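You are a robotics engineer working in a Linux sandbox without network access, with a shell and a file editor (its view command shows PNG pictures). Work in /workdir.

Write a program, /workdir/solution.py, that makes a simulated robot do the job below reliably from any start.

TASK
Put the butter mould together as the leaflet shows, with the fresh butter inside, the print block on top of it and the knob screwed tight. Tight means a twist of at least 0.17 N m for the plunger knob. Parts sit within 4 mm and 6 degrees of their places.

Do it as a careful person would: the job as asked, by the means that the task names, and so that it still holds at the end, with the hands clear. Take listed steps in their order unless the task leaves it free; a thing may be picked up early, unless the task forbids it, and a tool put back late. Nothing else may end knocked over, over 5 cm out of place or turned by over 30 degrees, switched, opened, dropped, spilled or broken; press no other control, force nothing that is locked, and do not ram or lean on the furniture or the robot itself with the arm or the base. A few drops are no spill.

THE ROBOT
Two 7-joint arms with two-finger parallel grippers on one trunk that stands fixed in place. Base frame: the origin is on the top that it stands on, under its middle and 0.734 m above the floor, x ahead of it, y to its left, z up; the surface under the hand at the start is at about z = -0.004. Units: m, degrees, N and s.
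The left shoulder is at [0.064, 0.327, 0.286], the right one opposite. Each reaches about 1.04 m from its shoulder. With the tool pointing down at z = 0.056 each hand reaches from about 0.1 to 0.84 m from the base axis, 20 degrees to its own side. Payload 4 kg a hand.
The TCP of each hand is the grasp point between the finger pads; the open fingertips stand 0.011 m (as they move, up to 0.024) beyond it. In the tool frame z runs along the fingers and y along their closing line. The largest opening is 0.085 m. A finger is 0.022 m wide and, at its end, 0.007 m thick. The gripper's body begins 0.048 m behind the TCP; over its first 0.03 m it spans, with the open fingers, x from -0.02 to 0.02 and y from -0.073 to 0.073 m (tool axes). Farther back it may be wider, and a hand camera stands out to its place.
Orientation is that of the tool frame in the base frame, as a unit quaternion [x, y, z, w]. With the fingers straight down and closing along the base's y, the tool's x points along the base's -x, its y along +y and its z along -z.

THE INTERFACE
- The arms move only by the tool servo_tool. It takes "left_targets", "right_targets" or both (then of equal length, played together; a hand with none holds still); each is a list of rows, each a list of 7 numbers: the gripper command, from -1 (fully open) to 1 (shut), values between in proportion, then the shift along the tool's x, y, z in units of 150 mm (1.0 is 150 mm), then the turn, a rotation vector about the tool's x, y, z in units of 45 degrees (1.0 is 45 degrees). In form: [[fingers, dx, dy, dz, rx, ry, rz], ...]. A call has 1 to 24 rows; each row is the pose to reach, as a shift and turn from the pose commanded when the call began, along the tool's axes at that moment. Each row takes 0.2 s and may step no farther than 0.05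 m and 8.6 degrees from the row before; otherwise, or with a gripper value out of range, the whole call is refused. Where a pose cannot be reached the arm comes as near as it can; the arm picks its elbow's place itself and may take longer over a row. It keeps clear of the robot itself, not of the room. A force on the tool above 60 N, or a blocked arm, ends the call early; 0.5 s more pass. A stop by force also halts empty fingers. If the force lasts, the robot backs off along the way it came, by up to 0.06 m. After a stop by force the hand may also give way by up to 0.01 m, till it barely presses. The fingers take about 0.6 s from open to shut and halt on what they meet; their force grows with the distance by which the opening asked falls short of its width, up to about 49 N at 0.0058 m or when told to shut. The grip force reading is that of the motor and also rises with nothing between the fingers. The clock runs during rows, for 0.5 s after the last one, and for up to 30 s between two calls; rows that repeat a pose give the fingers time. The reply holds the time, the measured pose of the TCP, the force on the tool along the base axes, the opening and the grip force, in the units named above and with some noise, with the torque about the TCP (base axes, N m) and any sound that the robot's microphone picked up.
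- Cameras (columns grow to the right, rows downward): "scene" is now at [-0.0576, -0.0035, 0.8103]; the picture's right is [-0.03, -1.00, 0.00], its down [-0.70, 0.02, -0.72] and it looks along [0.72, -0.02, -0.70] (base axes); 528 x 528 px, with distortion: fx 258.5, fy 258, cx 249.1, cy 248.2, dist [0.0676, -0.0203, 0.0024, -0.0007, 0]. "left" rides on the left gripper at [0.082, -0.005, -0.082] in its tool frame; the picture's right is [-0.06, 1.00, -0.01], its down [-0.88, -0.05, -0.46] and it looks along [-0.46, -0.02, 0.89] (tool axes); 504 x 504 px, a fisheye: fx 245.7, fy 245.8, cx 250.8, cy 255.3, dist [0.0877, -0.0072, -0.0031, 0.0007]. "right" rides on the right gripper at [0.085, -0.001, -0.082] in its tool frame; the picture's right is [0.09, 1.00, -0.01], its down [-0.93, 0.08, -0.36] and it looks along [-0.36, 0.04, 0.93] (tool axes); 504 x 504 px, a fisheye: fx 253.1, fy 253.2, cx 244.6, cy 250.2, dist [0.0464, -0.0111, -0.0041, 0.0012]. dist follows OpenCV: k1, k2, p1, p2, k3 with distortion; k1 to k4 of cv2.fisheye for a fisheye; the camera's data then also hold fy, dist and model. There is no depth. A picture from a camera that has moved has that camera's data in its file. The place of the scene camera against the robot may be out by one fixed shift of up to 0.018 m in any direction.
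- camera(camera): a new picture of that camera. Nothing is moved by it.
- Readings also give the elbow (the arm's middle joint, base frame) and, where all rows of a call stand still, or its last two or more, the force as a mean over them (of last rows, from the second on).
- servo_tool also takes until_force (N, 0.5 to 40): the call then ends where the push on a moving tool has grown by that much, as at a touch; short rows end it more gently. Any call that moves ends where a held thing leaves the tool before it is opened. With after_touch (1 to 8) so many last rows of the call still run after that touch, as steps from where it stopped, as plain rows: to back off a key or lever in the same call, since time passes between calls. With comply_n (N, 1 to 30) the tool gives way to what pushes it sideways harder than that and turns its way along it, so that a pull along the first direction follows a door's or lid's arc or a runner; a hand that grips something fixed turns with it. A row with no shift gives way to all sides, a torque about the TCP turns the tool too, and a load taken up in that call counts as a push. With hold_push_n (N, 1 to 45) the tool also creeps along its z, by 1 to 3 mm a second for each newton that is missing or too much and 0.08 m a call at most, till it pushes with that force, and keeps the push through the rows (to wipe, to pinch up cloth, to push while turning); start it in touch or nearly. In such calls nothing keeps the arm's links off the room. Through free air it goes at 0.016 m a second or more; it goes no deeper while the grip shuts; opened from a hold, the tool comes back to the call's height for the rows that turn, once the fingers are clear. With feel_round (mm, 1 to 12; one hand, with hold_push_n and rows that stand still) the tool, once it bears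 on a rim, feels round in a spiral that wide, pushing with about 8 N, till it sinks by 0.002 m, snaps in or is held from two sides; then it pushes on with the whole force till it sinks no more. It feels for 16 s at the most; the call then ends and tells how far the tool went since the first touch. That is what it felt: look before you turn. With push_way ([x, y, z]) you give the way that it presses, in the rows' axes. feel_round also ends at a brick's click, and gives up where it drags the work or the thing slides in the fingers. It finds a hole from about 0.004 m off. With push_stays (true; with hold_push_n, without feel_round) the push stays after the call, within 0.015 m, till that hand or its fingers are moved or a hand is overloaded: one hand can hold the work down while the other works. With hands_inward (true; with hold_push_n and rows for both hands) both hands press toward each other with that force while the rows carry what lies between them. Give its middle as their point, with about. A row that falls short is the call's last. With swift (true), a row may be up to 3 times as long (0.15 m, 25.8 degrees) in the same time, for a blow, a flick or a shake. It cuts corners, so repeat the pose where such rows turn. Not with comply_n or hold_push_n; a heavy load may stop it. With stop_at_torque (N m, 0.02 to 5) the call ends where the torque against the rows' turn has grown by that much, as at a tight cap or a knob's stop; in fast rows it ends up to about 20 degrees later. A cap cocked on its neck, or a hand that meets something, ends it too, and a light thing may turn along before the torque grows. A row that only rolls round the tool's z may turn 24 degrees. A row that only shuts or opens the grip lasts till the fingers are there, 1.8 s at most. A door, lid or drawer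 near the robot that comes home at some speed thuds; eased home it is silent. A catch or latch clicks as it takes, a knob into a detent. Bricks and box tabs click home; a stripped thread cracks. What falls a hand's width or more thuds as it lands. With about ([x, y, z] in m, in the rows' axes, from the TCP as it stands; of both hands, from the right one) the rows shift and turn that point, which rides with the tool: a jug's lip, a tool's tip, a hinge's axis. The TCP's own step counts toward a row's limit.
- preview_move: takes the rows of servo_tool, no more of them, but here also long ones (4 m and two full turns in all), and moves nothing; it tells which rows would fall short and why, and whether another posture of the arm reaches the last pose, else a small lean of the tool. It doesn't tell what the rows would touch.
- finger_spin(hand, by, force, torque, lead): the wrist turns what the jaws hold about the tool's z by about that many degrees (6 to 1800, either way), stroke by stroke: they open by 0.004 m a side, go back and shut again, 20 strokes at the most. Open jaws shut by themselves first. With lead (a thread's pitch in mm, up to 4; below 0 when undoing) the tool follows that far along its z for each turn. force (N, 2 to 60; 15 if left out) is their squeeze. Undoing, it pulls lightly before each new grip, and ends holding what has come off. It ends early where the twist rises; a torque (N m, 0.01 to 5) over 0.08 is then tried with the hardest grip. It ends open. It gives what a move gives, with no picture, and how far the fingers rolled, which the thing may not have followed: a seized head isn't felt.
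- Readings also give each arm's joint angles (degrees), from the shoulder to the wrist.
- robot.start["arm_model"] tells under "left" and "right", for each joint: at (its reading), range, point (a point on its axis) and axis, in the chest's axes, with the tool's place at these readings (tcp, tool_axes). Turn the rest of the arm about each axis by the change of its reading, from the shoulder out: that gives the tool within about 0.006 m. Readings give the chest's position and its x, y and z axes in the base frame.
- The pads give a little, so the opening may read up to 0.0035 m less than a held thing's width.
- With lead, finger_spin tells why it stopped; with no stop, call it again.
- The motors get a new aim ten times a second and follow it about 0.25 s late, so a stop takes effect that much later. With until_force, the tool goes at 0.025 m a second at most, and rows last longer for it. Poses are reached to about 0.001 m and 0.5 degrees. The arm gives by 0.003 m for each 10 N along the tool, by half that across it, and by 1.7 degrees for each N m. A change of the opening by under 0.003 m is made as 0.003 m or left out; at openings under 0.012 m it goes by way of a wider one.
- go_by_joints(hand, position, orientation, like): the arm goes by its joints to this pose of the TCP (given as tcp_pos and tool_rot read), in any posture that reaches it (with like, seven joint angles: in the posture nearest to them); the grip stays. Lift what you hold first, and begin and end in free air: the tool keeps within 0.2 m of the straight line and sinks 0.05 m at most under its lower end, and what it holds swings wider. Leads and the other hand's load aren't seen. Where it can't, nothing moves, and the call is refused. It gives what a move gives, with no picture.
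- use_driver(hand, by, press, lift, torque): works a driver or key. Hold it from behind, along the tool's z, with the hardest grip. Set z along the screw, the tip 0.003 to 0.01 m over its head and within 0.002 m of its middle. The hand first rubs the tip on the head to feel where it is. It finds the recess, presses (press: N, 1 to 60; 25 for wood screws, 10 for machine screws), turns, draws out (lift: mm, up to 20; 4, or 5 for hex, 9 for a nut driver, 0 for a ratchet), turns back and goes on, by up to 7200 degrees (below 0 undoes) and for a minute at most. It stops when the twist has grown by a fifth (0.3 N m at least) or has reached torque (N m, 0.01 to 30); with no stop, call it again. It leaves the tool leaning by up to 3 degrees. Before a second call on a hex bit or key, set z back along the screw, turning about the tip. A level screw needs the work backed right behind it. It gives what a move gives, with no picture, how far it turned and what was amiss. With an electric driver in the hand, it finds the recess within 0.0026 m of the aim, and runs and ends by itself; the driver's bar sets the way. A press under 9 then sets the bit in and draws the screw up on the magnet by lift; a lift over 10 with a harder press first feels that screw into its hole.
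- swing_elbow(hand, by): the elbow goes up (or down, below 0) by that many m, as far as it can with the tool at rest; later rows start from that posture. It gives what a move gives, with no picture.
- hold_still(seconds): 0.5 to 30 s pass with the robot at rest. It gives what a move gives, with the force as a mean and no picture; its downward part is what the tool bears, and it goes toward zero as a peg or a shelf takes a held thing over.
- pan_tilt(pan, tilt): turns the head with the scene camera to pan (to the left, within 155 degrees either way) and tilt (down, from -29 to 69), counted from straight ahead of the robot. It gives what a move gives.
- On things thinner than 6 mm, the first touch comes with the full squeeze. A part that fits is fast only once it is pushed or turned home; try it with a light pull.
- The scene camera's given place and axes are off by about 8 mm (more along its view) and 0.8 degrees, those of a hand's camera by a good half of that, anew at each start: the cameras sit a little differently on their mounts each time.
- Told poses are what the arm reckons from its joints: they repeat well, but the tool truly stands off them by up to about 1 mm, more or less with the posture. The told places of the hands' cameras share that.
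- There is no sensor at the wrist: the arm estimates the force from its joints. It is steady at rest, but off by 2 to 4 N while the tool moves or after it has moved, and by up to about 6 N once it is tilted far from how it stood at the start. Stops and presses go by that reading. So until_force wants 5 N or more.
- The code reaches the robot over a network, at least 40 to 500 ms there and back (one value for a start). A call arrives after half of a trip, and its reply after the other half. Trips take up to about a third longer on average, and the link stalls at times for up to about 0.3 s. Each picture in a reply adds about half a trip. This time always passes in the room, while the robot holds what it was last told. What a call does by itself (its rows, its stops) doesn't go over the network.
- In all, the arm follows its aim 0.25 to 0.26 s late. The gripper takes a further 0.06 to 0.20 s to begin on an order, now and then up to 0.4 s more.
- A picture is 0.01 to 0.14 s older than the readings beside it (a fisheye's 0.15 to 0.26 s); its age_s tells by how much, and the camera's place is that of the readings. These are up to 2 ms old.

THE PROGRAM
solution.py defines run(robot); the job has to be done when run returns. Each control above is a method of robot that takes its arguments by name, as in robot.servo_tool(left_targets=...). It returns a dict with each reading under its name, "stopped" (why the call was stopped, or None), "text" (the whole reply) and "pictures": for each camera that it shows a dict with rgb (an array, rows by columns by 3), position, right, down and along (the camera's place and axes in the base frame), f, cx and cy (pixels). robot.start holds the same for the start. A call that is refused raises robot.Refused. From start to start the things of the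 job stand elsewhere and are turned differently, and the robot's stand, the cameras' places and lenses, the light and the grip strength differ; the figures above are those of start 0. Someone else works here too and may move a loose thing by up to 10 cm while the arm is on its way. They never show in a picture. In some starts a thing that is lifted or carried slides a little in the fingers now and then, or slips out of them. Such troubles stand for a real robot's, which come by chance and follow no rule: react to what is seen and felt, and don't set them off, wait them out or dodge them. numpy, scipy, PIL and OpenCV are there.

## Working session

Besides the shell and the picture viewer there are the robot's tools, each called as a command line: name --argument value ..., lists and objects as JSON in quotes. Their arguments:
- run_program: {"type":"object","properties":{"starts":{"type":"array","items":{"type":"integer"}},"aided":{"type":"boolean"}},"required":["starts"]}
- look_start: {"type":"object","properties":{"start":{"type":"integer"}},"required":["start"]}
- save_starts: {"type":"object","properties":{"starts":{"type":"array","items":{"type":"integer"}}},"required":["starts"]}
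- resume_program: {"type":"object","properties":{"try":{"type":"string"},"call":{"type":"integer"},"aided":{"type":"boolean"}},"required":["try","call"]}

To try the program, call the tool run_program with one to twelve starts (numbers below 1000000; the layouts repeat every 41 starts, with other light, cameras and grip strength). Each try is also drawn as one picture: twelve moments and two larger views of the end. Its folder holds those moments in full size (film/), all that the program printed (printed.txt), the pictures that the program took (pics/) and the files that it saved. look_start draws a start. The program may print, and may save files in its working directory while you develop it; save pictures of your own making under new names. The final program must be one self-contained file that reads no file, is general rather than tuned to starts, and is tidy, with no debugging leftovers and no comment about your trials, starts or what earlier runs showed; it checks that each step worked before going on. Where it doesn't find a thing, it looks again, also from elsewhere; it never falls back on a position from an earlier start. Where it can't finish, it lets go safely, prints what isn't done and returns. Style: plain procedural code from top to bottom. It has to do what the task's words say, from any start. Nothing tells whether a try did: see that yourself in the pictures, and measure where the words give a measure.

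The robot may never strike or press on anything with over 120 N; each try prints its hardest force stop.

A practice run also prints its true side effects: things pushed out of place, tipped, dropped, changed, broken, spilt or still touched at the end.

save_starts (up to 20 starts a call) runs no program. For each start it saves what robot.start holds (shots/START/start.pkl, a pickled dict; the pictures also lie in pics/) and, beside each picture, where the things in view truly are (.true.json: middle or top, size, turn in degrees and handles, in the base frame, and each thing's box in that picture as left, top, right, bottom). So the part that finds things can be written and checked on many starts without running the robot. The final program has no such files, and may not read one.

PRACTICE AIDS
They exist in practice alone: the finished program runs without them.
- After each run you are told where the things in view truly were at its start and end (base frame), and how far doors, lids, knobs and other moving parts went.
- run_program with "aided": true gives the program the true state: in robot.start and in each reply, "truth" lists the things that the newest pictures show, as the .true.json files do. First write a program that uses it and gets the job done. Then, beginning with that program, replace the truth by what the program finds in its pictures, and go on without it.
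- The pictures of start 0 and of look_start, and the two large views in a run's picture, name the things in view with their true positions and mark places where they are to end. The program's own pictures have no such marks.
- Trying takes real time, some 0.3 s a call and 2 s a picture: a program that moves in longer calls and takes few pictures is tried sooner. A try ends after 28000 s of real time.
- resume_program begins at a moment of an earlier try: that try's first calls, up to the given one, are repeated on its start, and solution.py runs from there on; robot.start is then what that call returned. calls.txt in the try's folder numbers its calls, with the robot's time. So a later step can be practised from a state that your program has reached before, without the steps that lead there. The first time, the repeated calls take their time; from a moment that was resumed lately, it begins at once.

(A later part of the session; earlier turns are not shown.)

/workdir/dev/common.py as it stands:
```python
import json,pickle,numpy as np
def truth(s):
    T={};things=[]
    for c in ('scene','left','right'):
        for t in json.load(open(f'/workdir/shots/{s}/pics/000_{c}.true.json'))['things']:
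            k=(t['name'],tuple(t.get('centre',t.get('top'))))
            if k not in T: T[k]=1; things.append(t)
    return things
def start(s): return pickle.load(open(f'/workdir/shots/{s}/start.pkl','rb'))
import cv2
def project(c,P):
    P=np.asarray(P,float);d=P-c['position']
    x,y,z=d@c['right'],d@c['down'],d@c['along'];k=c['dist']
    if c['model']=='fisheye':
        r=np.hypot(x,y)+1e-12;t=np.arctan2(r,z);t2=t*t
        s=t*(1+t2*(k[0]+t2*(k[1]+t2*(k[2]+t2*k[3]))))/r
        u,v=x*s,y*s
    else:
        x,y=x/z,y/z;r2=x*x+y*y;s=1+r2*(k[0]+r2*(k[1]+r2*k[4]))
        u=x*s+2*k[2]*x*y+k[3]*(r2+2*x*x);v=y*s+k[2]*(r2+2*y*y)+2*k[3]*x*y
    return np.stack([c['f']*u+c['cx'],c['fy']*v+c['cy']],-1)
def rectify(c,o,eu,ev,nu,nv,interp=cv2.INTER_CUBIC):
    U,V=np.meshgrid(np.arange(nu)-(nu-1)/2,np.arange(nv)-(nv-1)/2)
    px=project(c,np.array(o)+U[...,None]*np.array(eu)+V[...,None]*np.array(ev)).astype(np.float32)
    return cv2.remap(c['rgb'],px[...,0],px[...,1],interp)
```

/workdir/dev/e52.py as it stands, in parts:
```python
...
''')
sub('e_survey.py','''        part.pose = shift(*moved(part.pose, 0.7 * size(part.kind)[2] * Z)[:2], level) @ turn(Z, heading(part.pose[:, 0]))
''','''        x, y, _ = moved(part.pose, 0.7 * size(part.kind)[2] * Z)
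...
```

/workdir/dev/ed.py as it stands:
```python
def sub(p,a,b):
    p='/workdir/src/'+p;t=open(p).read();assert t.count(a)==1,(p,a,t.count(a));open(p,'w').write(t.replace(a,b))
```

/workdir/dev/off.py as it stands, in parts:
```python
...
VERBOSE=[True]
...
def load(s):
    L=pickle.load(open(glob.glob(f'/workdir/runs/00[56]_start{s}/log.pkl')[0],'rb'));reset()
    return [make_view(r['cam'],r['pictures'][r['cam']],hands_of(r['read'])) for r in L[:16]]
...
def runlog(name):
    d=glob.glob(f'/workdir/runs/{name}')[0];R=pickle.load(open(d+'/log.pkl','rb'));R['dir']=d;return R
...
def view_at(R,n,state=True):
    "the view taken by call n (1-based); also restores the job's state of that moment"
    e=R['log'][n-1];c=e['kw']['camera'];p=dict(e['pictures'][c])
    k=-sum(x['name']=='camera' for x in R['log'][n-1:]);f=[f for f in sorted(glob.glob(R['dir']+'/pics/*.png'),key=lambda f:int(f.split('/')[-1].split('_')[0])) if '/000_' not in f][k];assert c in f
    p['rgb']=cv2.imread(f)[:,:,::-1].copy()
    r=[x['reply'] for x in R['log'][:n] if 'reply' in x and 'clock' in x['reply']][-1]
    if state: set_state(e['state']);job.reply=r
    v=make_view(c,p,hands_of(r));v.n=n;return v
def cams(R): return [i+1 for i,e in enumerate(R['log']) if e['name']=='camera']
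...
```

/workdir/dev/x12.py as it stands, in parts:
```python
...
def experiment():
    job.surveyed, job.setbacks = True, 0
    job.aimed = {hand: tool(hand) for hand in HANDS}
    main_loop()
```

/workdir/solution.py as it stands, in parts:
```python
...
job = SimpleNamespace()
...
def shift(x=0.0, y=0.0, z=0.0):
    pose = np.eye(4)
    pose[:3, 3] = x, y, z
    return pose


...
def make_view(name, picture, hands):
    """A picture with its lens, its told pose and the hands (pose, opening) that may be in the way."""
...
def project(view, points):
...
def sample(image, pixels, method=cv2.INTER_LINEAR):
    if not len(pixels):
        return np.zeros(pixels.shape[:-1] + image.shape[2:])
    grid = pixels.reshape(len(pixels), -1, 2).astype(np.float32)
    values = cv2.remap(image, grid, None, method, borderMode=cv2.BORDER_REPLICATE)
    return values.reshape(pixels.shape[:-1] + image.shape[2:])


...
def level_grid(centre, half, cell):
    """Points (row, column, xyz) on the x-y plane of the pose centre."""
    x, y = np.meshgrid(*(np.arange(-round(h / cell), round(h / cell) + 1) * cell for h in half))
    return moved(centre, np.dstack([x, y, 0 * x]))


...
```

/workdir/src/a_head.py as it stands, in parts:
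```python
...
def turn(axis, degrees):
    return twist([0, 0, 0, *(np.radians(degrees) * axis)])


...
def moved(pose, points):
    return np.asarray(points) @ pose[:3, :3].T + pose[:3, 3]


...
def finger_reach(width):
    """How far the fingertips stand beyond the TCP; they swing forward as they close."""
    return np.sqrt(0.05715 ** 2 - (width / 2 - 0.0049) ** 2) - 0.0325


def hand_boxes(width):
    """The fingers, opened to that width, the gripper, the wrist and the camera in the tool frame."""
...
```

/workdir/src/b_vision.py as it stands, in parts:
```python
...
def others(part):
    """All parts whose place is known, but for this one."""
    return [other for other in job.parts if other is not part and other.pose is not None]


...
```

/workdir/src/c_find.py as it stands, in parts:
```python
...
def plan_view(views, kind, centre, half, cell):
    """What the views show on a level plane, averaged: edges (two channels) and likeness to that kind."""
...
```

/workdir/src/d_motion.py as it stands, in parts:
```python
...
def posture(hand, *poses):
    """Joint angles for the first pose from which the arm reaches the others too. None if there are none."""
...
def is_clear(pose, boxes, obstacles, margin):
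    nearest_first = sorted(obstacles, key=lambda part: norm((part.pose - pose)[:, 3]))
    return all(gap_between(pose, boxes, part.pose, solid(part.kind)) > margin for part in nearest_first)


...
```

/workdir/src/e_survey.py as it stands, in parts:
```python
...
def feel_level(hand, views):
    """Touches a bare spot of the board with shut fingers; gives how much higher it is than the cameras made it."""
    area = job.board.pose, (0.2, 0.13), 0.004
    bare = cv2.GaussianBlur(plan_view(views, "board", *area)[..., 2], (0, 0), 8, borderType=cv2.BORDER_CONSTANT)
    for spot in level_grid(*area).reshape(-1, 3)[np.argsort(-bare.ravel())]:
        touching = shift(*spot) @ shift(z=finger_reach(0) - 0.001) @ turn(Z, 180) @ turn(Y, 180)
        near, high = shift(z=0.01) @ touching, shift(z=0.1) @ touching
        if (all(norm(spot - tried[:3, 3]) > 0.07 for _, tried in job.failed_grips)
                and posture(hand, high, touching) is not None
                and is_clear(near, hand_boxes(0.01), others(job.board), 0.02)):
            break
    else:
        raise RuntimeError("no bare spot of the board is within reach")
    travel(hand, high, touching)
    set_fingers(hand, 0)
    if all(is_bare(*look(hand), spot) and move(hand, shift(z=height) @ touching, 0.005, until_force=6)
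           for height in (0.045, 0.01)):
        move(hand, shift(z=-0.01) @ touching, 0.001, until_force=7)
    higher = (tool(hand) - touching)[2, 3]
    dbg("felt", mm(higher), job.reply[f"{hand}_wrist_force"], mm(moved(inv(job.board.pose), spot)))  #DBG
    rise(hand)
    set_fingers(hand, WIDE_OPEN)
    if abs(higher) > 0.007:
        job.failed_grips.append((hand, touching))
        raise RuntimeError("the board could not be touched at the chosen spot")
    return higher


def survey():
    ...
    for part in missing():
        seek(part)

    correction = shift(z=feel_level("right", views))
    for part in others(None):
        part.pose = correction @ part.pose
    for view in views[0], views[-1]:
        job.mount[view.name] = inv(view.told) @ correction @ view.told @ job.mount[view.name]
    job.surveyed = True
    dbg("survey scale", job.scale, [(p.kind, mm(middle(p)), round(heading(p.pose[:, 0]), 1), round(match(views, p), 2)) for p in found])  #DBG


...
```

View /workdir/view/m.png

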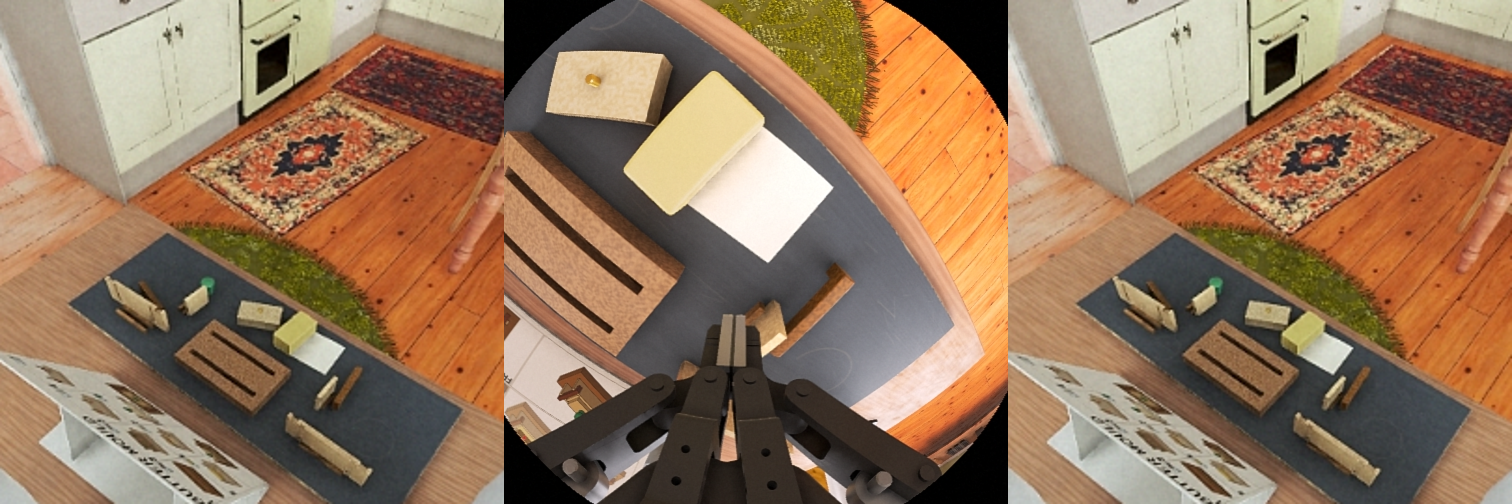

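```bash
cd /workdir && cat runs/057_start243239/pics/081_right.json; echo; cat dev/t57.py | head -50; sed -n '/^def make_view/,/^def plan_view/p' solution.py
```

```text
{"position": [0.5071, -0.1292, 0.2096], "right": [0.044, -0.999, 0.0095], "down": [-0.9285, -0.0373, 0.3695], "along": [-0.3688, -0.0251, -0.9292], "f": 241.9, "cx": 244.5, "cy": 257.6, "fy": 241.9, "dist": [0.0564, 0.0045, -0.0039, 0.0008], "model": "fisheye", "age_s": 0.171}
"is_bare on logged low views: bare spots against spots under known parts"
from off import *
VERBOSE[0]=False
def share(view,spot):
    points = level_grid(shift(*spot), (0.02, 0.02), 0.002).reshape(-1, 3)
    points=points[in_sight(view, points)]
    if len(points)<150: return None
    colours = sample(view.image, project(view, points))
    return np.mean(np.max([likeness(view, "board", colours * gain) for gain in (0.7, 1, 1.6)], axis=0) > 0.3)
for d in sorted(glob.glob('../runs/05[03]_*')+glob.glob('../runs/049_*')):
    R=runlog(d.split('/')[-1]);L=R['log'];B=[];P={}
    for n in cams(R):
        st=L[n-1]['state']
        if not st['surveyed'] or st['held'] or L[n-1]['kw']['camera']!='right' or not st['failed_grips'] or not st['doubted'] or any(p.pose is None for p in st['loose']): continue
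        v=view_at(R,n);t=tool('right')[:3,3];z=job.board.pose[2,3];part=job.doubted[0]
        if t[2]>.13: continue
        if (match([v],part) or 0)>.7: P[part.kind]=round(share(v,(*middle(part)[:2],z)) or 0,2)
        for dx,dy in product(np.arange(-.09,.1,.03),repeat=2):
            spot=np.array([t[0]+dx,t[1]+dy,z]);pts=level_grid(shift(*spot),(.03,.03),.005).reshape(-1,3)+(0,0,.001)
            loc=moved(inv(job.board.pose),pts)
            if (np.abs(loc[:,:2])<size('board')[:2]/2).all() and in_sight(v,pts,others(None)).all() and loc[:,1].min()>-.045: B.append(share(v,spot))
    print(d.split('/')[-1],len(B),np.round(np.percentile(B,[0,10,50]),2) if B else '',max(P.values()) if P else '')
def make_view(name, picture, hands):
    """A picture with its lens, its told pose and the hands (pose, opening) that may be in the way."""
    told = shift(*picture["position"])
    axes = np.column_stack([picture["right"], picture["down"], picture["along"]])
    told[:3, :3] = Rotation.from_matrix(axes).as_matrix()
    return SimpleNamespace(name=name, lens=picture, told=told, slip=np.eye(4), hands=hands, black=None,
                           image=np.asarray(picture["rgb"], np.float32))


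def camera_pose(view):
    return view.told @ job.mount[view.name] @ view.slip


def project(view, points):
    x, y, z = np.moveaxis(moved(inv(camera_pose(view)), points), -1, 0)
    lens, k = view.lens, view.lens["dist"]
    if lens["model"] == "fisheye":
        radius = np.hypot(x, y) + 1e-12
        angle = np.minimum(np.arctan2(radius, z), 1.6)
        a2 = angle * angle
        stretch = angle * (1 + a2 * (k[0] + a2 * (k[1] + a2 * (k[2] + a2 * k[3])))) / radius
        u, v = x * stretch, y * stretch
    else:
        z = np.maximum(z, np.hypot(x, y) / 1.7 + 1e-9)
        x, y = x / z, y / z
        r2 = x * x + y * y
        stretch = 1 + r2 * (k[0] + r2 * (k[1] + r2 * k[4]))
        u = x * stretch + 2 * k[2] * x * y + k[3] * (r2 + 2 * x * x)
        v = y * stretch + 2 * k[3] * x * y + k[2] * (r2 + 2 * y * y)
    return np.stack([lens["f"] * u + lens["cx"], lens["fy"] * v + lens["cy"]], -1)


def in_picture(view, pixels):
    half = np.array(view.image.shape[1::-1]) / 2
    x, y = np.abs(pixels[..., 0] - half[0]), np.abs(pixels[..., 1] - half[1])
    rim = 1.1 * half[0] if view.lens["model"] == "fisheye" else np.inf
    return (x < half[0] - 6) & (y < half[1] - 6) & (np.hypot(x, y) < rim)


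def sample(image, pixels, method=cv2.INTER_LINEAR):
    if not len(pixels):
        return np.zeros(pixels.shape[:-1] + image.shape[2:])
    grid = pixels.reshape(len(pixels), -1, 2).astype(np.float32)
    values = cv2.remap(image, grid, None, method, borderMode=cv2.BORDER_REPLICATE)
    return values.reshape(pixels.shape[:-1] + image.shape[2:])


def in_sight(view, points, parts=()):
    """Which points are in the picture and hidden neither by a hand nor by one of the parts."""
    eye = camera_pose(view)[:3, 3]
    seen = in_picture(view, project(view, points))
    screens = [(pose, hand_boxes(width) + (-0.002, 0.002)) for pose, width in view.hands]
    for pose, boxes in screens + [(part.pose, solid(part.kind)) for part in parts]:
        seen[seen] = ~hidden(points[seen], eye, pose, boxes)
    return seen


def others(part):
    """All parts whose place is known, but for this one."""
    return [other for other in job.parts if other is not part and other.pose is not None]


def level_grid(centre, half, cell):
    """Points (row, column, xyz) on the x-y plane of the pose centre."""
    x, y = np.meshgrid(*(np.arange(-round(h / cell), round(h / cell) + 1) * cell for h in half))
    return moved(centre, np.dstack([x, y, 0 * x]))


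def black_level(view):
    """The board's colour in this view; before the board is found, that of the dark grey pixels."""
    if view.black is not None:
        return view.black
    if job.board.pose is not None:
        points = level_grid(job.board.pose, (0.38, 0.14), 0.02).reshape(-1, 3)
        points = points[in_sight(view, points, others(None))]
        if len(points) > 20:
            colours = sample(view.image, project(view, points))
            view.black = np.median(colours[colours[:, 0] <= 1.8 * np.percentile(colours[:, 0], 25)], axis=0)
            return view.black
    pixels = view.image[::4, ::4].reshape(-1, 3)
    dark = (pixels.max(1) < 120) & (pixels.min(1) > 35) & (np.ptp(pixels, axis=1) < 22)
    return np.percentile(np.vstack([pixels[dark], (70, 70, 70)]), 60, axis=0)


def likeness(view, kind, colours):
    """From 0 to 1: how well these colours suit that kind of part. An overexposed channel may truly be brighter."""
    red, green, blue = np.moveaxis(np.log((colours + 10) / (black_level(view) + 10)), -1, 0)
    more_red, more_green, _ = np.moveaxis(np.clip((colours - 238) / 50, 0, 0.25), -1, 0)
    measures = (green, 0, 0.2), (red - green, more_red, 0.08), (green - blue, more_green, 0.08)
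    result = 1.0
    for (value, more, slack), (low, high) in zip(measures, TINTS[kind]):
        result = result * np.clip(1 + np.minimum(value + more - low, high - value) / slack, 0, 1)
    return result


def shaded(part):
    """Whether this is butter down in the mould, where only its top is lit."""
    return part.kind == "butter" and norm(middle(part) - moved(job.base.pose, 0.05 * Z)) < 0.012


def squash(part):
    """Factors on the length, thickness and height that a part shows: held butter is as narrow as the jaws."""
    if part.kind != "butter" or not job.held or job.held.part is not part:
        return 1 - 0.055 * Y * shaded(part)
    line = np.abs(inv(part.pose) @ tool(job.held.hand))[:3, 1]
    return 1 - line * (1 - opening(job.held.hand) / job.held.width)


def visible_edges(view, part):
    if part.kind in SHARP:
        strokes = moved(part.pose, scaled(part.kind, sharp_edges(part.kind)))
    else:
        eye = camera_pose(view)[:3, 3]
        clouds = [moved(part.pose, scaled(part.kind, cloud) * squash(part)) for cloud in ROUND[part.kind]]
        strokes = np.vstack([outline(cloud, eye) for cloud in clouds])
    ends = project(view, strokes)
    strokes = strokes[norm(ends[:, 1] - ends[:, 0], axis=1) > 0.7]
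    return strokes[in_sight(view, strokes.mean(1), [part] + others(part))]


def find_edges(view, part, strokes, reach):
    """Searches across each stroke for an edge that has the part's colour where its faces are.

    Gives the strokes' normals in the picture, the way to the edges, their contrast and their colour's likeness.
    Ways count in pixels, but from close up in steps of about 0.8 mm.
    """
    pixels = project(view, strokes)
    ray = camera_pose(view)[:3, 3] - strokes.mean((0, 1))
    zoom = max(1, 0.2 / norm(ray))
    along = pixels[:, 1] - pixels[:, 0]
    normal = zoom * along[:, ::-1] * (-1, 1) / norm(along, axis=1)[:, None]
    steps = np.arange(-reach - 1.5, reach + 1.51, 0.5)
    line = pixels[:, :1] + along[:, None] * np.linspace(-0.2, 1.2, 5)[:, None]
    profile = sample(view.image, line[:, :, None] + normal[:, None, None] * steps[:, None], cv2.INTER_CUBIC).mean(1)
    slope = norm(profile[:, 3:-1] - profile[:, 1:-3], axis=2) / (profile.mean((1, 2))[:, None] + 40)
    before, here, after = slope[:, :-2], slope[:, 1:-1], slope[:, 2:]
    peaks = here * (here >= before) * (here >= after)
    colour = likeness(view, "shaded butter" if shaded(part) else part.kind, np.maximum(profile, 0))
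    if lean(ray / norm(ray)) > 45:  # seen from low down, a top may glare as white as paper
        colour = np.maximum(colour, 0.8 * likeness(view, "leaflet", np.maximum(profile, 0)))
    ahead = ((pixels[:, 2:] - project(view, strokes[:, :2].mean(1))[:, None]) * normal[:, None]).sum(2) > 0
    faces = np.where(ahead[..., None], colour[:, None, 6:], colour[:, None, :-6])
    merit = peaks * (faces.min(1) + 0.1) * np.exp(-(steps[3:-3] / reach) ** 2)
    best = np.arange(len(strokes)), merit.argmax(1)
    between = 0.25 * (before - after)[best] / np.minimum((before - 2 * here + after)[best], -1e-9)
    miss = steps[3:-3][best[1]] + np.clip(between, -0.25, 0.25)
    return normal / zoom ** 2, miss, peaks[best], faces.mean(1)[best]


# ---------------------------------------------------------------- fitting shapes to pictures

def spread(millimetres, degrees, axes=np.eye(4)):
    """The weight of a belief that a pose is right to within so much along and about the given axes."""
    sigma = np.r_[np.ones(3) * millimetres / 1000, np.radians(np.ones(3) * degrees)]
    frame = np.kron(np.eye(2), axes[:3, :3])
    return frame @ np.diag(sigma ** -2) @ frame.T


def edge_equations(view, part, reach):
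    """How the edges' misses change with the part's pose, the camera's pose and the scale; the misses; weights."""
    strokes = visible_edges(view, part)
    if len(strokes) < 3:
        return None
    normal, miss, contrast, colour = find_edges(view, part, strokes, reach)
    points, camera = strokes.mean(1), camera_pose(view)
    drift = project(view, points[:, None] + 1e-5 * np.eye(3)) - project(view, points)[:, None]
    pull = (drift * normal[:, None]).sum(2) / 1e-5
    by_part = np.hstack([pull, np.cross(points - middle(part), pull)])
    by_camera = -np.hstack([pull @ camera[:3, :3], np.cross(points - camera[:3, 3], pull) @ camera[:3, :3]])
    by_scale = (pull * (points - part.pose[:3, 3])).sum(1)[:, None]
    weight = np.clip(contrast / 0.25 - 0.15, 0, 1) ** 2 * (4 * colour ** 2 + 0.2)
    return np.hstack([by_part, by_camera, by_camera, by_scale]), miss, weight


def fit(views, parts, beliefs, reaches=(5, 4, 3, 2, 2), calibrate=False):
    """Moves the parts until their edges lie on those in the views.

    Each view may slip a little against its told pose. With calibrate, the cameras' mounts
    and the common scale of the parts are fitted as well.
    """
    loose = 1 if calibrate else 1e-4
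    blocks = [*beliefs, *(spread(12, 0.8) if view.name == "scene" else spread(0.6, 0.1) for view in views),
              *(spread(4 * loose, 0.5 * loose) for _ in job.mount)]
    prior = np.zeros((6 * len(blocks) + 1,) * 2)
    slots = np.arange(6 * len(blocks)).reshape(-1, 6)
    for slot, block in zip(slots, blocks):
        prior[np.ix_(slot, slot)] = block
    prior[-1, -1] = (0.04 * loose) ** -2
    view_slots = slots[len(parts):len(parts) + len(views)]
    mount_slots = dict(zip(job.mount, slots[-len(job.mount):]))
    gone = np.zeros(len(prior))
    for view, slot in zip(views, view_slots):
        gone[slot] = *view.slip[:3, 3], *rotation_vector(view.slip)
    for reach in reaches:
        equations = []
        for (view, view_slot), (part, part_slot) in product(zip(views, view_slots), zip(parts, slots)):
            found = edge_equations(view, part, reach)
            if found:
                equations.append((np.r_[part_slot, view_slot, mount_slots[view.name], len(prior) - 1], *found))
        step = np.zeros(len(prior))
        for softness in (reach / 2, reach / 4, reach / 5):
            matrix, wanted = prior.copy(), -prior @ gone
            for slot, slopes, miss, weight in equations:
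                weight = weight / (1 + ((miss - slopes @ step[slot]) / softness) ** 2)
                matrix[np.ix_(slot, slot)] += slopes.T @ (slopes * weight[:, None])
                wanted[slot] += slopes.T @ (miss * weight)
            step = np.linalg.solve(matrix, wanted)
        gone += step
        for part, slot in zip(parts, slots):
            part.pose = about(middle(part), twist(step[slot])) @ part.pose
        for view, slot in zip(views, view_slots):
            view.slip = view.slip @ twist(step[slot])
        if calibrate:
            job.mount = {name: job.mount[name] @ twist(step[slot]) for name, slot in mount_slots.items()}
            job.scale *= 1 + step[-1]


def copies(views):
    """Views to try a guess on, so that a wrong guess leaves the originals as they are."""
    return [SimpleNamespace(**vars(view)) for view in views]


def match(views, part):
    """The share of a part's visible edges that the views bear out. None if it is out of sight."""
    hits, faint = [], 0.035 if part.kind == "butter" else 0.06
    for view in views:
        strokes = visible_edges(view, part)
        if len(strokes):
            _, miss, contrast, colour = find_edges(view, part, strokes, 2)
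            hits.extend(colour * np.clip(contrast / faint - 0.5, 0, 1) * np.exp(-(miss / 0.9) ** 4))
    return np.mean(hits) if len(hits) >= 12 else None


def grain(image):
    """Edge strength (0 to 1) and direction (the doubled angle of the gradient) at each pixel, as two channels."""
    gx, gy = cv2.Sobel(image, -1, 1, 0) / 8, cv2.Sobel(image, -1, 0, 1) / 8
    xx, xy, yy, light = (cv2.transform(term, np.ones((1, 3))) for term in (gx * gx, gx * gy, gy * gy, image))
    level = xx + yy + (0.03 * light + 3) ** 2
    return np.dstack([(xx - yy) / level, 2 * xy / level])


def best_pose(views, part, poses):
    """Of many poses near the part's own, the one whose edges agree best with the views."""
    motions = np.array(poses) @ inv(part.pose)
    scores = np.zeros(len(poses))
    for view in views:
        strokes = visible_edges(view, part)[:, :2]
        if len(strokes):
            points = np.einsum("pij,sej->psei", motions[:, :3, :3], strokes) + motions[:, None, None, :3, 3]
            ends = project(view, points)
            along, pixels = ends[:, :, 1] - ends[:, :, 0], ends.mean(2)
            angle = 2 * np.arctan2(along[..., 1], along[..., 0])
            blur = 1.5 * max(1, 0.2 / norm(camera_pose(view)[:3, 3] - strokes.mean((0, 1))))
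            edges = sample(cv2.GaussianBlur(grain(view.image), (0, 0), blur), pixels) * blur
            agree = -edges[..., 0] * np.cos(angle) - edges[..., 1] * np.sin(angle)
            scores += (agree * in_picture(view, pixels)).sum(1)
    return poses[scores.argmax()]


# ---------------------------------------------------------------- finding things

FLIPS = [np.eye(4), turn(Z, 180), turn(X, 180), turn(Y, 180)]
# The turns about its core under which a part looks much the same.
LOOKALIKES = {
    "side": FLIPS,
    "end": [turn(Y, angle) for angle in (0, 90, 180, 270)],
    "yoke": [turn(X, angle) for angle in (0, 90, 180, 270)],
    "butter": [turn(X, angle) for angle in (0, 90)],
    "print block": FLIPS[:1],
    "knob": [turn(Z, yaw) @ turn(X, tilt) for tilt in range(0, 181, 45)
             for yaw in range(0, 360, 45 if tilt % 180 else 360)],
}


def plan_view(views, kind, centre, half, cell):
```

```bash
cd /workdir && python3 - <<'EOF'
import json, numpy as np, cv2
from PIL import Image
import solution as S
p=json.load(open('runs/057_start243239/pics/081_right.json')); p['rgb']=np.array(Image.open('runs/057_start243239/pics/081_right.png').convert('RGB'))
S.job.mount={'right':np.eye(4)}
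v=S.make_view('right',p,[])
spot=np.array([p['position'][0]+0.085,p['position'][1],0.006])   # hand camera rides 0.085 m along the tool's x
px=S.project(v,spot+np.array([[-.02,-.02,0],[.02,-.02,0],[.02,.02,0],[-.02,.02,0]]))
spot2=np.array([p['position'][0]-0.085,p['position'][1],0.006])
px2=S.project(v,spot2+np.array([[-.02,-.02,0],[.02,-.02,0],[.02,.02,0],[-.02,.02,0]]))
im=cv2.resize(p['rgb'],None,fx=2,fy=2,interpolation=cv2.INTER_CUBIC)
cv2.polylines(im,[(px2*2).astype(np.int32)],True,(255,0,255),1)
print(px2)
Image.fromarray(im[300:800,200:800]).save('view/m.png')
pts=S.level_grid(S.shift(*spot2),(.02,.02),.002).reshape(-1,3); c=S.sample(v.image,S.project(v,pts))
print(np.percentile(c,[2,10,50,90,98],axis=0))
print(p['rgb'][330,390],p['rgb'][250,320],p['rgb'][30,110],p['rgb'][150,80])
EOF
rm -rf __pycache__; grep -n '"board":' solution.py
```

```text
[[258.66427127 281.87351764]
 [261.64550967 241.63915379]
 [216.46189843 239.91552965]
 [216.44710845 280.34202713]]
[[ 80.075       78.15234375  80.35625   ]
 [ 82.34375     80.0703125   82.07519531]
 [ 87.84375     85.8984375   88.125     ]
 [254.         243.2734375  236.21289062]
 [255.         246.88359375 239.7703125 ]]
[141 142 151] [85 84 86] [79 77 80] [66 62 62]
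91:    "board": [[-435, 435, -170, 170, -12, 0]],
108:    "board": mirrored(0, [218, 318, 87, 113, 0, 12], [186, 211, -23, 13, 0, 12]),
241:    "board": ((-0.6, 0.2), (-0.25, 0.12), (-0.3, 0.12)),
```

View /workdir/view/m.png

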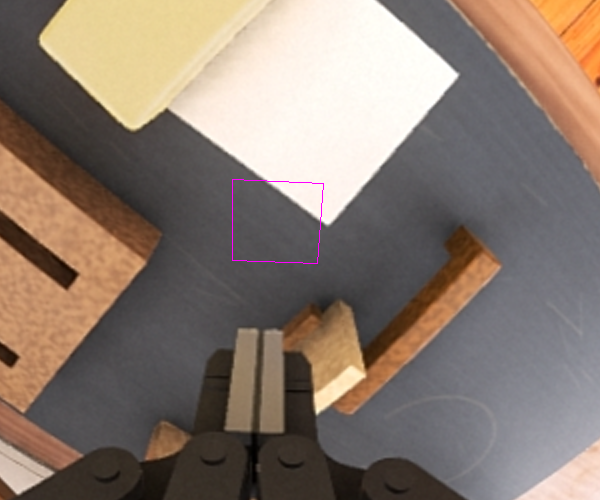

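```bash
cd /workdir/dev && cat off.py; sed -n '/^def plan_view/,/^def /p' ../solution.py; sed -n 236,256p ../solution.py
```

```text
"offline harness: exec the src files and load survey logs"
import sys,glob,time; sys.path.insert(0,'/workdir/dev')
from common import truth,start,pickle
for f in sorted(glob.glob('/workdir/src/*.py')): exec(compile(open(f).read(),f,'exec'))
def mm(x): return np.round(np.asarray(x) * 1000, 1).tolist()
def delta(a, b):
    d = inv(a) @ b
    return "d%s r%s" % (mm(d[:3, 3]), np.round(np.degrees(rotation_vector(d)), 1).tolist())
VERBOSE=[True]
def dbg(*a):
    if VERBOSE[0]: print("    " + " ".join(("%.4g" % x if isinstance(x, float) else str(x)) for x in a).replace("np.float64", "").replace("np.float32", ""))
np.set_printoptions(precision=2,suppress=True,linewidth=170)
KIND={'mould base':'base','long mould side':'side','short mould end':'end','yoke':'yoke','print block':'print block','block of fresh butter':'butter','plunger knob':'knob','black work board':'board'}
def tpose(r,h):
    M=shift(*r[h+'_tcp_pos']);M[:3,:3]=Rotation.from_quat(r[h+'_tool_rot']).as_matrix();return M
def hands_of(r): return [(tpose(r,h),r[h+'_gripper_width']) for h in HANDS]
def true_parts(T):
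    out=[]
    for t in T:
        if t['name'] in KIND:
            k=KIND[t['name']];z=t['centre'][2] if k=='board' else t['centre'][2]-t['size'][2]/2
            out.append(new_part(k,shift(*t['centre'][:2],z)@turn(Z,t['yaw']+(90 if k in('end','yoke') else 0))))
    return out
def reset(): job.scale=0.97;job.mount={n:np.eye(4) for n in(*HANDS,'scene')};job.parts=[]
def load(s):
    L=pickle.load(open(glob.glob(f'/workdir/runs/00[56]_start{s}/log.pkl')[0],'rb'));reset()
    return [make_view(r['cam'],r['pictures'][r['cam']],hands_of(r['read'])) for r in L[:16]]
def overlay(views,parts,z=1.6,nc=2,out='/workdir/view/m.png',crop=None):
    ims=[]
    for v in views:
        im=cv2.resize(v.image.astype(np.uint8),None,fx=z,fy=z,interpolation=cv2.INTER_CUBIC)
        for p in parts:
            for a in project(v,visible_edges(v,p))[:,:2]: cv2.line(im,*[tuple(np.round(((q+.5)*z-.5)*8).astype(int)) for q in a],(255,0,255),1,cv2.LINE_AA,3)
        c=crop or (0,504,0,504);ims.append(im[int(c[2]*z):int(c[3]*z),int(c[0]*z):int(c[1]*z)])
    while len(ims)%nc: ims.append(ims[0]*0)
    M=np.vstack([np.hstack(ims[i:i+nc]) for i in range(0,len(ims),nc)])[:,:,::-1]
    if out: cv2.imwrite(out,M)
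    return M
SETS=(0,2,3,4,7,9,17,27,29,34,38)

def true_job(s):
    "job state from the saved truth of a start"
    reset();T=truth(s);job.scale=[t for t in T if t['name']=='mould base'][0]['size'][0]/.22;P=true_parts(T)
    job.base=[p for p in P if p.kind=='base'][0];job.board=new_part('board',job.base.pose@shift(0,-.06*job.scale));job.loose=[p for p in P if p.kind not in('board','base')]
    lf=[t for t in T if 'leaflet' in t['name']]
    job.leaflet=new_part('leaflet',shift(*lf[0]['centre'][:2],lf[0]['foot_top_z'][0]+.004)@turn(Z,lf[0]['yaw']+LEAFTURN)@shift(0,-.097)@turn(X,-29) if lf else None)
    job.parts=[job.board,job.leaflet,job.base,*job.loose];job.held={}
LEAFTURN=0
def runlog(name):
    d=glob.glob(f'/workdir/runs/{name}')[0];R=pickle.load(open(d+'/log.pkl','rb'));R['dir']=d;return R
def set_state(st):
    import copy
    vars(job).update(copy.deepcopy(st))
def view_at(R,n,state=True):
    "the view taken by call n (1-based); also restores the job's state of that moment"
    e=R['log'][n-1];c=e['kw']['camera'];p=dict(e['pictures'][c])
    k=-sum(x['name']=='camera' for x in R['log'][n-1:]);f=[f for f in sorted(glob.glob(R['dir']+'/pics/*.png'),key=lambda f:int(f.split('/')[-1].split('_')[0])) if '/000_' not in f][k];assert c in f
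    p['rgb']=cv2.imread(f)[:,:,::-1].copy()
    r=[x['reply'] for x in R['log'][:n] if 'reply' in x and 'clock' in x['reply']][-1]
    if state: set_state(e['state']);job.reply=r
    v=make_view(c,p,hands_of(r));v.n=n;return v
def cams(R): return [i+1 for i,e in enumerate(R['log']) if e['name']=='camera']
def crop(v,parts,z=3,half=(110,110),at=None,draw=True):
    c=project(v,middle(parts[0]) if at is None else at);c=np.clip(c,half,504-np.array(half)).astype(int)
    return overlay([v],parts if draw else [],z,1,None,(c[0]-half[0],c[0]+half[0],c[1]-half[1],c[1]+half[1]))
def sheet(ims,nc):
    h=min(i.shape[0] for i in ims);w=min(i.shape[1] for i in ims);ims=[i[:h,:w] for i in ims]
    while len(ims)%nc: ims.append(ims[0]*0)
    cv2.imwrite('/workdir/view/m.png',np.vstack([np.hstack(ims[i:i+nc]) for i in range(0,len(ims),nc)]))
def plan_view(views, kind, centre, half, cell):
    """What the views show on a level plane, averaged: edges (two channels) and likeness to that kind."""
    points = level_grid(centre, half, cell)
    coarse = cv2.resize(points, None, fx=0.25, fy=0.25)
    total, count = 0.0, 0.2
    for view in views:
        seen = in_sight(view, coarse.reshape(-1, 3), others(None)).reshape(coarse.shape[:2]).astype(np.float32)
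        seen = cv2.resize(seen, points.shape[1::-1]) > 0.99
        image = sample(view.image, project(view, points))
        total = total + np.dstack([grain(image), likeness(view, kind, image)]) * seen[..., None]
        count = count + seen[..., None]
    return (total / count).astype(np.float32)


def find_rectangles(views, kind, sides, centre, half, cell, most):
# ---------------------------------------------------------------- pictures

# Ranges of brightness, redness and yellowness against the black board, as logarithms.
PALE_WOOD = (-0.2, 1.5), (0.0, 0.32), (0.16, 0.6)
TINTS = {
    "board": ((-0.6, 0.2), (-0.25, 0.12), (-0.3, 0.12)),
    "leaflet": ((0.3, 2.0), (-0.2, 0.2), (-0.2, 0.2)),
    "base": ((-1.0, 1.0), (0.15, 0.55), (0.2, 0.9)),
    "side": PALE_WOOD, "end": PALE_WOOD, "print block": PALE_WOOD,
    "yoke": ((-1.2, 0.6), (0.28, 0.9), (0.1, 0.85)),
    "butter": ((0.1, 1.5), (-0.05, 0.18), (0.19, 1.4)),
    "shaded butter": ((-0.1, 1.5), (-0.05, 0.3), (0.36, 1.4)),
    "knob": ((-0.5, 1.3), (-1.3, -0.16), (0.05, 0.6)),
    "stud": ((-1.0, 1.0), (0.15, 0.6), (0.58, 3.0)),
}


def make_view(name, picture, hands):
    """A picture with its lens, its told pose and the hands (pose, opening) that may be in the way."""
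    told = shift(*picture["position"])
    axes = np.column_stack([picture["right"], picture["down"], picture["along"]])
```

```bash
cd /workdir/dev && cat > t60.py <<'EOF'
"successive touch spots per logged start, with the share of board colour in their +-2 cm square"
from off import *
VERBOSE[0]=False
for d in sorted(glob.glob('../runs/05[034]_*')+glob.glob('../runs/049_*')):
    R=runlog(d.split('/')[-1]);L=R['log'];C=cams(R)
    pre=[n for n in C if not L[n-1]['state']['surveyed']]
    bv=[n for n in pre if L[n-1]['state']['board'].pose is not None and L[n-1]['state']['base'].pose is None][-8:]
    views=[view_at(R,n,False) for n in bv]
    view_at(R,[n for n in C if L[n-1]['state']['surveyed']][0])
    area = job.board.pose, (0.2, 0.13), 0.004
    raw=plan_view(views, "board", *area)[..., 2]
    bare = cv2.GaussianBlur(raw, (0, 0), 8, borderType=cv2.BORDER_CONSTANT)
    tried=[];out=[]
    for spot in level_grid(*area).reshape(-1, 3)[np.argsort(-bare.ravel())]:
        if any(norm(spot-t)<=0.066 for t in tried): continue
        touching = shift(*spot) @ shift(z=finger_reach(0) - 0.001) @ turn(Z, 180) @ turn(Y, 180)
        if posture('right', shift(z=0.1)@touching, touching) is not None and is_clear(shift(z=.01)@touching, hand_boxes(0.01), others(job.board), 0.02):
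            tried.append(spot)
            paper=plan_view(views,"leaflet",shift(*spot),(.02,.02),.002)[...,2]
            out.append("%s%.2f"%(np.round(moved(inv(job.board.pose),spot)[:2]*100).astype(int),(paper<.5).mean()))
            if len(out)==5: break
    print(d.split('/')[-1],*out,flush=True)
EOF
timeout 560 python3 t60.py
```

```text
049_start101 [11 -6]1.00 [ 4 -7]1.00 [-12  -4]0.91 [-18  -8]0.83
049_start102 [13 -4]1.00 [-1 -6]0.94 [-14  -4]0.87 [16 12]0.92 [-18  -9]0.98
049_start103 [13 -5]1.00 [ 1 -4]1.00 [-12  -4]0.91 [18 -9]1.00 [ -2 -10]0.61
049_start104 [10 -7]1.00 [ 4 -5]1.00 [ 16 -11]1.00
049_start105 [ 9 -6]1.00 [ 2 -6]1.00 [-12  -4]0.87 [-4 -4]0.78 [ -5 -10]0.00
049_start106 [12 -4]1.00 [ 3 -6]1.00 [-14  -4]0.84 [-4 -5]0.45
049_start20486 [-14  -4]0.80 [ 12 -11]1.00 [16 11]1.00 [-17 -11]0.68
049_start68 [-14  -4]0.80 [ 12 -11]1.00 [16 11]1.00 [-17 -11]0.69
049_start7007 [-1 -5]0.93 [-13  -4]0.73 [ -1 -12]0.78 [-7 -7]0.02 [-11 -13]0.22
049_start75 [11 -6]1.00 [ 4 -7]1.00 [ 16 -11]1.00 [-2 -6]0.70 [  8 -12]1.00
050_start107 [12 -4]1.00 [ 4 -6]1.00 [ 18 -10]1.00 [-3 -5]0.50 [-14  -4]0.79
050_start108 [10 -6]1.00 [ 3 -6]1.00 [16  7]1.00 [-3 -4]0.85 [-12  -4]0.87
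050_start109 [-14  -4]0.81 [ 12 -11]1.00 [16 11]1.00 [-17 -11]0.69
050_start110 [12 -6]1.00 [-14  -4]0.83 [ 13 -13]1.00 [-6 -6]0.26
050_start111 [ 6 -7]1.00 [12 -4]1.00 [-1 -6]0.95 [  2 -12]1.00 [-13  -5]0.54
050_start112 [ 0 -6]1.00 [-14  -4]0.89 [-6 -6]0.32 [ -3 -12]0.41
050_start113 [10 -6]1.00 [ 4 -6]1.00 [17 -8]1.00 [-3 -4]0.80 [-11  -4]0.75
050_start114 [12 -6]1.00 [ 4 -6]1.00 [-2 -6]0.68 [-14  -4]0.78 [  1 -12]1.00
050_start115 [ 8 -6]1.00 [ 1 -6]1.00 [16  7]1.00
050_start116 [11 -6]1.00 [ 4 -7]1.00 [ 16 -11]1.00 [-2 -6]0.70 [  8 -12]1.00
053_start117 [12 -6]1.00 [ 5 -6]1.00 [-2 -4]0.91 [ 14 -12]1.00 [-11  -4]0.74
053_start118 [-1 -4]0.95 [-14  -3]1.00 [  2 -10]1.00 [-8 -5]0.47 [ -5 -11]0.00
053_start119 [-1 -5]0.89 [-14  -4]0.72 [ -1 -12]0.80 [-8 -7]0.01
053_start120 [-2 -5]0.70 [-13  -4]0.83 [ 13 -11]1.00 [  0 -13]0.97
053_start121 [12 -6]1.00 [ 5 -6]1.00 [ 17 -10]1.00 [-20 -10]1.00
053_start122 [12 -6]1.00 [ 5 -5]1.00 [-20  -9]1.00
053_start123 [12 -4]1.00 [ 1 -6]1.00 [-12  -4]0.81 [  0 -12]1.00
053_start124 [ 3 -6]1.00 [16  5]1.00 [-12  -4]0.89 [-4 -4]0.74 [ -1 -11]0.85
053_start125 [ 4 -6]1.00 [-17  -7]0.60 [  2 -13]1.00
053_start126 [10 -6]1.00 [ 4 -7]1.00 [ 16 -10]1.00 [-14  -4]0.85 [-3 -6]0.51
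054_start118 [10 -4]1.00 [ 0 -5]1.00 [-14  -3]1.00 [-7 -4]0.76 [ -3 -11]0.32
054_start124 [10 -6]1.00 [ 3 -6]1.00 [16  5]1.00 [-3 -4]0.79 [-11  -4]0.87
054_start131 [12 -4]1.00 [-14  -4]0.81 [-4 -6]0.43 [-19  -9]1.00 [-10  -9]0.00
054_start132 [14 -4]1.00 [-14  -4]0.88 [-2 -6]0.84 [ 16 -11]1.00 [-18  -9]0.97
054_start133 [ 2 -6]1.00 [-14  -4]0.85 [-18  -9]0.98 [-5 -6]0.25 [ 15 -13]1.00
054_start134 [ 6 -7]1.00 [12 -4]1.00 [-1 -5]0.89 [-13  -4]0.82 [  1 -12]1.00
```

```bash
cd /workdir && grep -h -E "^ +felt" runs/0[3-5]*_*/log.txt | awk '{print $2}' | sort -n | tr '\n' ' '
```

```text
-2.7 -2.4 -1.9 -1.8 -1.3 -1.3 -1.2 -1.2 -1.2 -1.1 -1.1 -1.1 -1.1 -1 -0.9 -0.7 -0.7 -0.7 -0.6 -0.5 -0.5 -0.5 -0.4 -0.4 -0.4 -0.4 -0.3 -0.3 -0.2 -0.2 -0.1 -0.1 -0.1 -0.1 -0.1 -0.1 -0.1 -0 -0 -0 -0 0 0 0.1 0.1 0.1 0.1 0.1 0.1 0.1 0.2 0.2 0.2 0.2 0.2 0.2 0.2 0.2 0.2 0.2 0.3 0.4 0.4 0.5 0.6 0.6 0.6 0.8 1 1.1 1.2 1.6 1.6 1.6 3.6 20.9 27 38.1 
```

```bash
cd /workdir/dev && sed -e 's/    return np.mean(np.max(\[likeness(view, "board", colours \* gain) for gain in (0.7, 1, 1.6)\], axis=0) > 0.3)/    return np.mean(np.max([likeness(view, k, colours * gain) for k, gain in (("leaflet",1),("board",0.7),("board",1),("board",1.6))], axis=0) > 0.3)/' -e "s/max(P.values()) if P else ''/sorted(P.items(),key=lambda e:-e[1])[:2]/" -e 's/ and loc\[:,1\].min()>-.045//' t57.py > t61.py && grep -c leaflet t61.py && timeout 560 python3 t61.py | sed 's/np.float64//g'
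```

```text
1
049_start101 25 [1. 1. 1.] [('side', (0.65)), ('end', (0.35))]
049_start102 31 [0.81 1.   1.  ] [('yoke', (0.56)), ('knob', (0.5))]
049_start103 33 [1. 1. 1.] [('side', (0.67)), ('end', (0.61))]
049_start104 22 [1. 1. 1.] [('side', (0.73)), ('yoke', (0.56))]
049_start105 29 [1. 1. 1.] [('side', (0.73)), ('end', (0.58))]
049_start106 23 [1. 1. 1.] [('print block', (0.95)), ('side', (0.73))]
049_start20486 29 [1. 1. 1.] [('print block', (0.81)), ('end', (0.51))]
049_start68 23 [1. 1. 1.] [('side', (0.71)), ('yoke', (0.52))]
049_start7007 22 [1. 1. 1.] [('print block', (0.76)), ('side', (0.72))]
049_start75 12 [1. 1. 1.] [('print block', (0.93)), ('end', (0.56))]
050_start107 17 [1. 1. 1.] [('end', (0.42)), ('print block', (0.24))]
050_start108 21 [1. 1. 1.] [('side', (0.65)), ('yoke', (0.46))]
050_start109 27 [1. 1. 1.] [('side', (0.74)), ('end', (0.53))]
050_start110 19 [1. 1. 1.] [('yoke', (0.57)), ('end', (0.43))]
050_start111 17 [1. 1. 1.] [('yoke', (0.55)), ('end', (0.36))]
050_start112 30 [1. 1. 1.] [('print block', (0.94)), ('side', (0.77))]
050_start113 33 [1. 1. 1.] [('side', (0.7)), ('end', (0.58))]
050_start114 24 [1. 1. 1.] [('print block', (0.94)), ('yoke', (0.57))]
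050_start115 20 [1. 1. 1.] [('butter', (1.0)), ('side', (0.76))]
050_start116 14 [1. 1. 1.] [('end', (0.47)), ('print block', (0.34))]
053_start117 25 [1. 1. 1.] [('side', (0.71))]
053_start118 12 [1. 1. 1.] [('side', (0.97)), ('print block', (0.76))]
053_start119 22 [1. 1. 1.] [('print block', (0.9)), ('end', (0.59))]
053_start120 23 [1. 1. 1.] [('print block', (0.89)), ('side', (0.66))]
053_start121 11 [1. 1. 1.] [('end', (0.58)), ('print block', (0.14))]
053_start122 21 [1. 1. 1.] [('print block', (0.68)), ('end', (0.59))]
053_start123 18 [1. 1. 1.] [('side', (0.74)), ('end', (0.61))]
053_start124 14 [1. 1. 1.] [('side', (0.59)), ('yoke', (0.57))]
053_start125 20 [1. 1. 1.] [('side', (0.68)), ('end', (0.56))]
053_start126 25 [1. 1. 1.] [('side', (0.62)), ('end', (0.44))]
```

```bash
cd /workdir/dev && python3 - <<'EOF'
from ed import sub
sub('e_survey.py','''level_grid(shift(*spot), (0.02, 0.02), 0.002)''','''level_grid(shift(*spot), (0.016, 0.016), 0.002)''')
sub('e_survey.py','''    """Touches a bare spot of the board with shut fingers; gives how much higher it is than the cameras made it."""
    area = job.board.pose, (0.2, 0.13), 0.004
    bare = cv2.GaussianBlur(plan_view(views, "board", *area)[..., 2], (0, 0), 8, borderType=cv2.BORDER_CONSTANT)
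    for spot in level_grid(*area).reshape(-1, 3)[np.argsort(-bare.ravel())]:
''','''    """Touches a bare spot of the board with shut fingers; gives how much higher it is than the cameras made it.

    With no bare spot in reach, the height that the cameras measured stands.
    """
    area = job.board.pose, (0.2, 0.13), 0.004
    black = plan_view(views, "board", *area)[..., 2]
    bare = cv2.erode(black, np.ones((9, 9))) > 0.2
    room = cv2.GaussianBlur(black, (0, 0), 8, borderType=cv2.BORDER_CONSTANT)
    for spot in level_grid(*area)[bare][np.argsort(-room[bare])]:
''')
sub('e_survey.py','''        raise RuntimeError("no bare spot of the board is within reach")
''','''        return 0.0
''')
sub('e_survey.py','''    job.surveyed = True
''','''    job.surveyed, job.setbacks = True, 0
''')
s=open('t60.py').read()
s=s.replace("for spot in level_grid(*area).reshape(-1, 3)[np.argsort(-bare.ravel())]:","ok=cv2.erode(raw, np.ones((9, 9))) > 0.2\n    for spot in level_grid(*area)[ok][np.argsort(-bare[ok])]:")
s=s.replace('paper=plan_view(views,"leaflet",shift(*spot),(.02,.02),.002)[...,2]','paper=plan_view(views,"board",shift(*spot),(.016,.016),.002)[...,2]').replace("(paper<.5)","(paper>.2)")
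open('t60.py','w').write(s)
EOF
timeout 560 python3 t60.py
```

```text
049_start101 [11 -6]1.00 [ 4 -7]1.00 [-12  -4]1.00 [-18  -8]1.00
049_start102 [13 -4]1.00 [-1 -6]0.99 [16 12]1.00 [-18  -9]0.99
049_start103 [13 -5]1.00 [ 1 -4]1.00 [-12  -4]1.00 [18 -9]1.00
049_start104 [10 -7]1.00 [ 4 -5]1.00 [ 16 -11]1.00
049_start105 [ 9 -6]1.00 [ 2 -6]1.00
049_start106 [12 -4]1.00 [ 3 -6]1.00
049_start20486 [ 12 -11]1.00 [16 11]1.00 [-18 -12]0.99
049_start68 [ 12 -11]1.00 [16 11]1.00 [-18 -12]0.99
049_start7007 [-1 -5]0.98
049_start75 [11 -6]1.00 [ 4 -7]1.00 [ 16 -11]1.00 [  8 -12]1.00 [  0 -12]0.99
050_start107 [12 -4]1.00 [ 4 -6]1.00 [ 18 -10]1.00
050_start108 [10 -6]1.00 [ 3 -6]1.00 [16  7]1.00
050_start109 [ 12 -11]1.00 [16 11]1.00 [-18 -12]0.99
050_start110 [12 -6]1.00 [ 13 -13]1.00
050_start111 [ 6 -7]1.00 [12 -4]1.00 [-1 -6]0.99 [  2 -12]1.00
050_start112 [ 0 -6]1.00
050_start113 [10 -6]1.00 [ 4 -6]1.00 [17 -8]1.00 [-18  -8]1.00
050_start114 [12 -6]1.00 [ 4 -6]1.00 [ -1 -11]0.96
050_start115 [ 8 -6]1.00 [ 1 -6]1.00 [16  7]1.00
050_start116 [11 -6]1.00 [ 4 -7]1.00 [ 16 -11]1.00 [  8 -12]1.00 [  0 -12]0.99
053_start117 [12 -6]1.00 [ 5 -6]1.00 [ 14 -12]1.00 [-18  -7]1.00
053_start118 [-1 -4]0.99 [-14  -3]1.00 [  2 -10]1.00
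053_start119
053_start120 [ 13 -11]1.00 [  0 -13]1.00
053_start121 [12 -6]1.00 [ 5 -6]1.00 [ 17 -10]1.00 [-20 -10]1.00
053_start122 [12 -6]1.00 [ 5 -5]1.00 [-20  -9]1.00
053_start123 [12 -4]1.00 [ 1 -6]1.00 [  0 -12]1.00
053_start124 [ 3 -6]1.00 [16  5]1.00 [-12  -4]0.99
053_start125 [ 4 -6]1.00 [  2 -13]1.00 [-18  -8]1.00
053_start126 [10 -6]1.00 [ 4 -7]1.00 [ 16 -10]1.00 [  8 -12]1.00
054_start118 [10 -4]1.00 [ 0 -5]1.00 [-14  -3]1.00
054_start124 [10 -6]1.00 [ 3 -6]1.00 [16  5]1.00
054_start131 [12 -4]1.00 [-18  -8]0.99
054_start132 [14 -4]1.00 [ 16 -11]1.00 [-18  -8]0.97
054_start133 [ 2 -6]1.00 [-18  -8]0.99 [ 15 -13]1.00
054_start134 [ 6 -7]1.00 [12 -4]1.00 [  0 -10]0.99 [-17  -8]0.96
```

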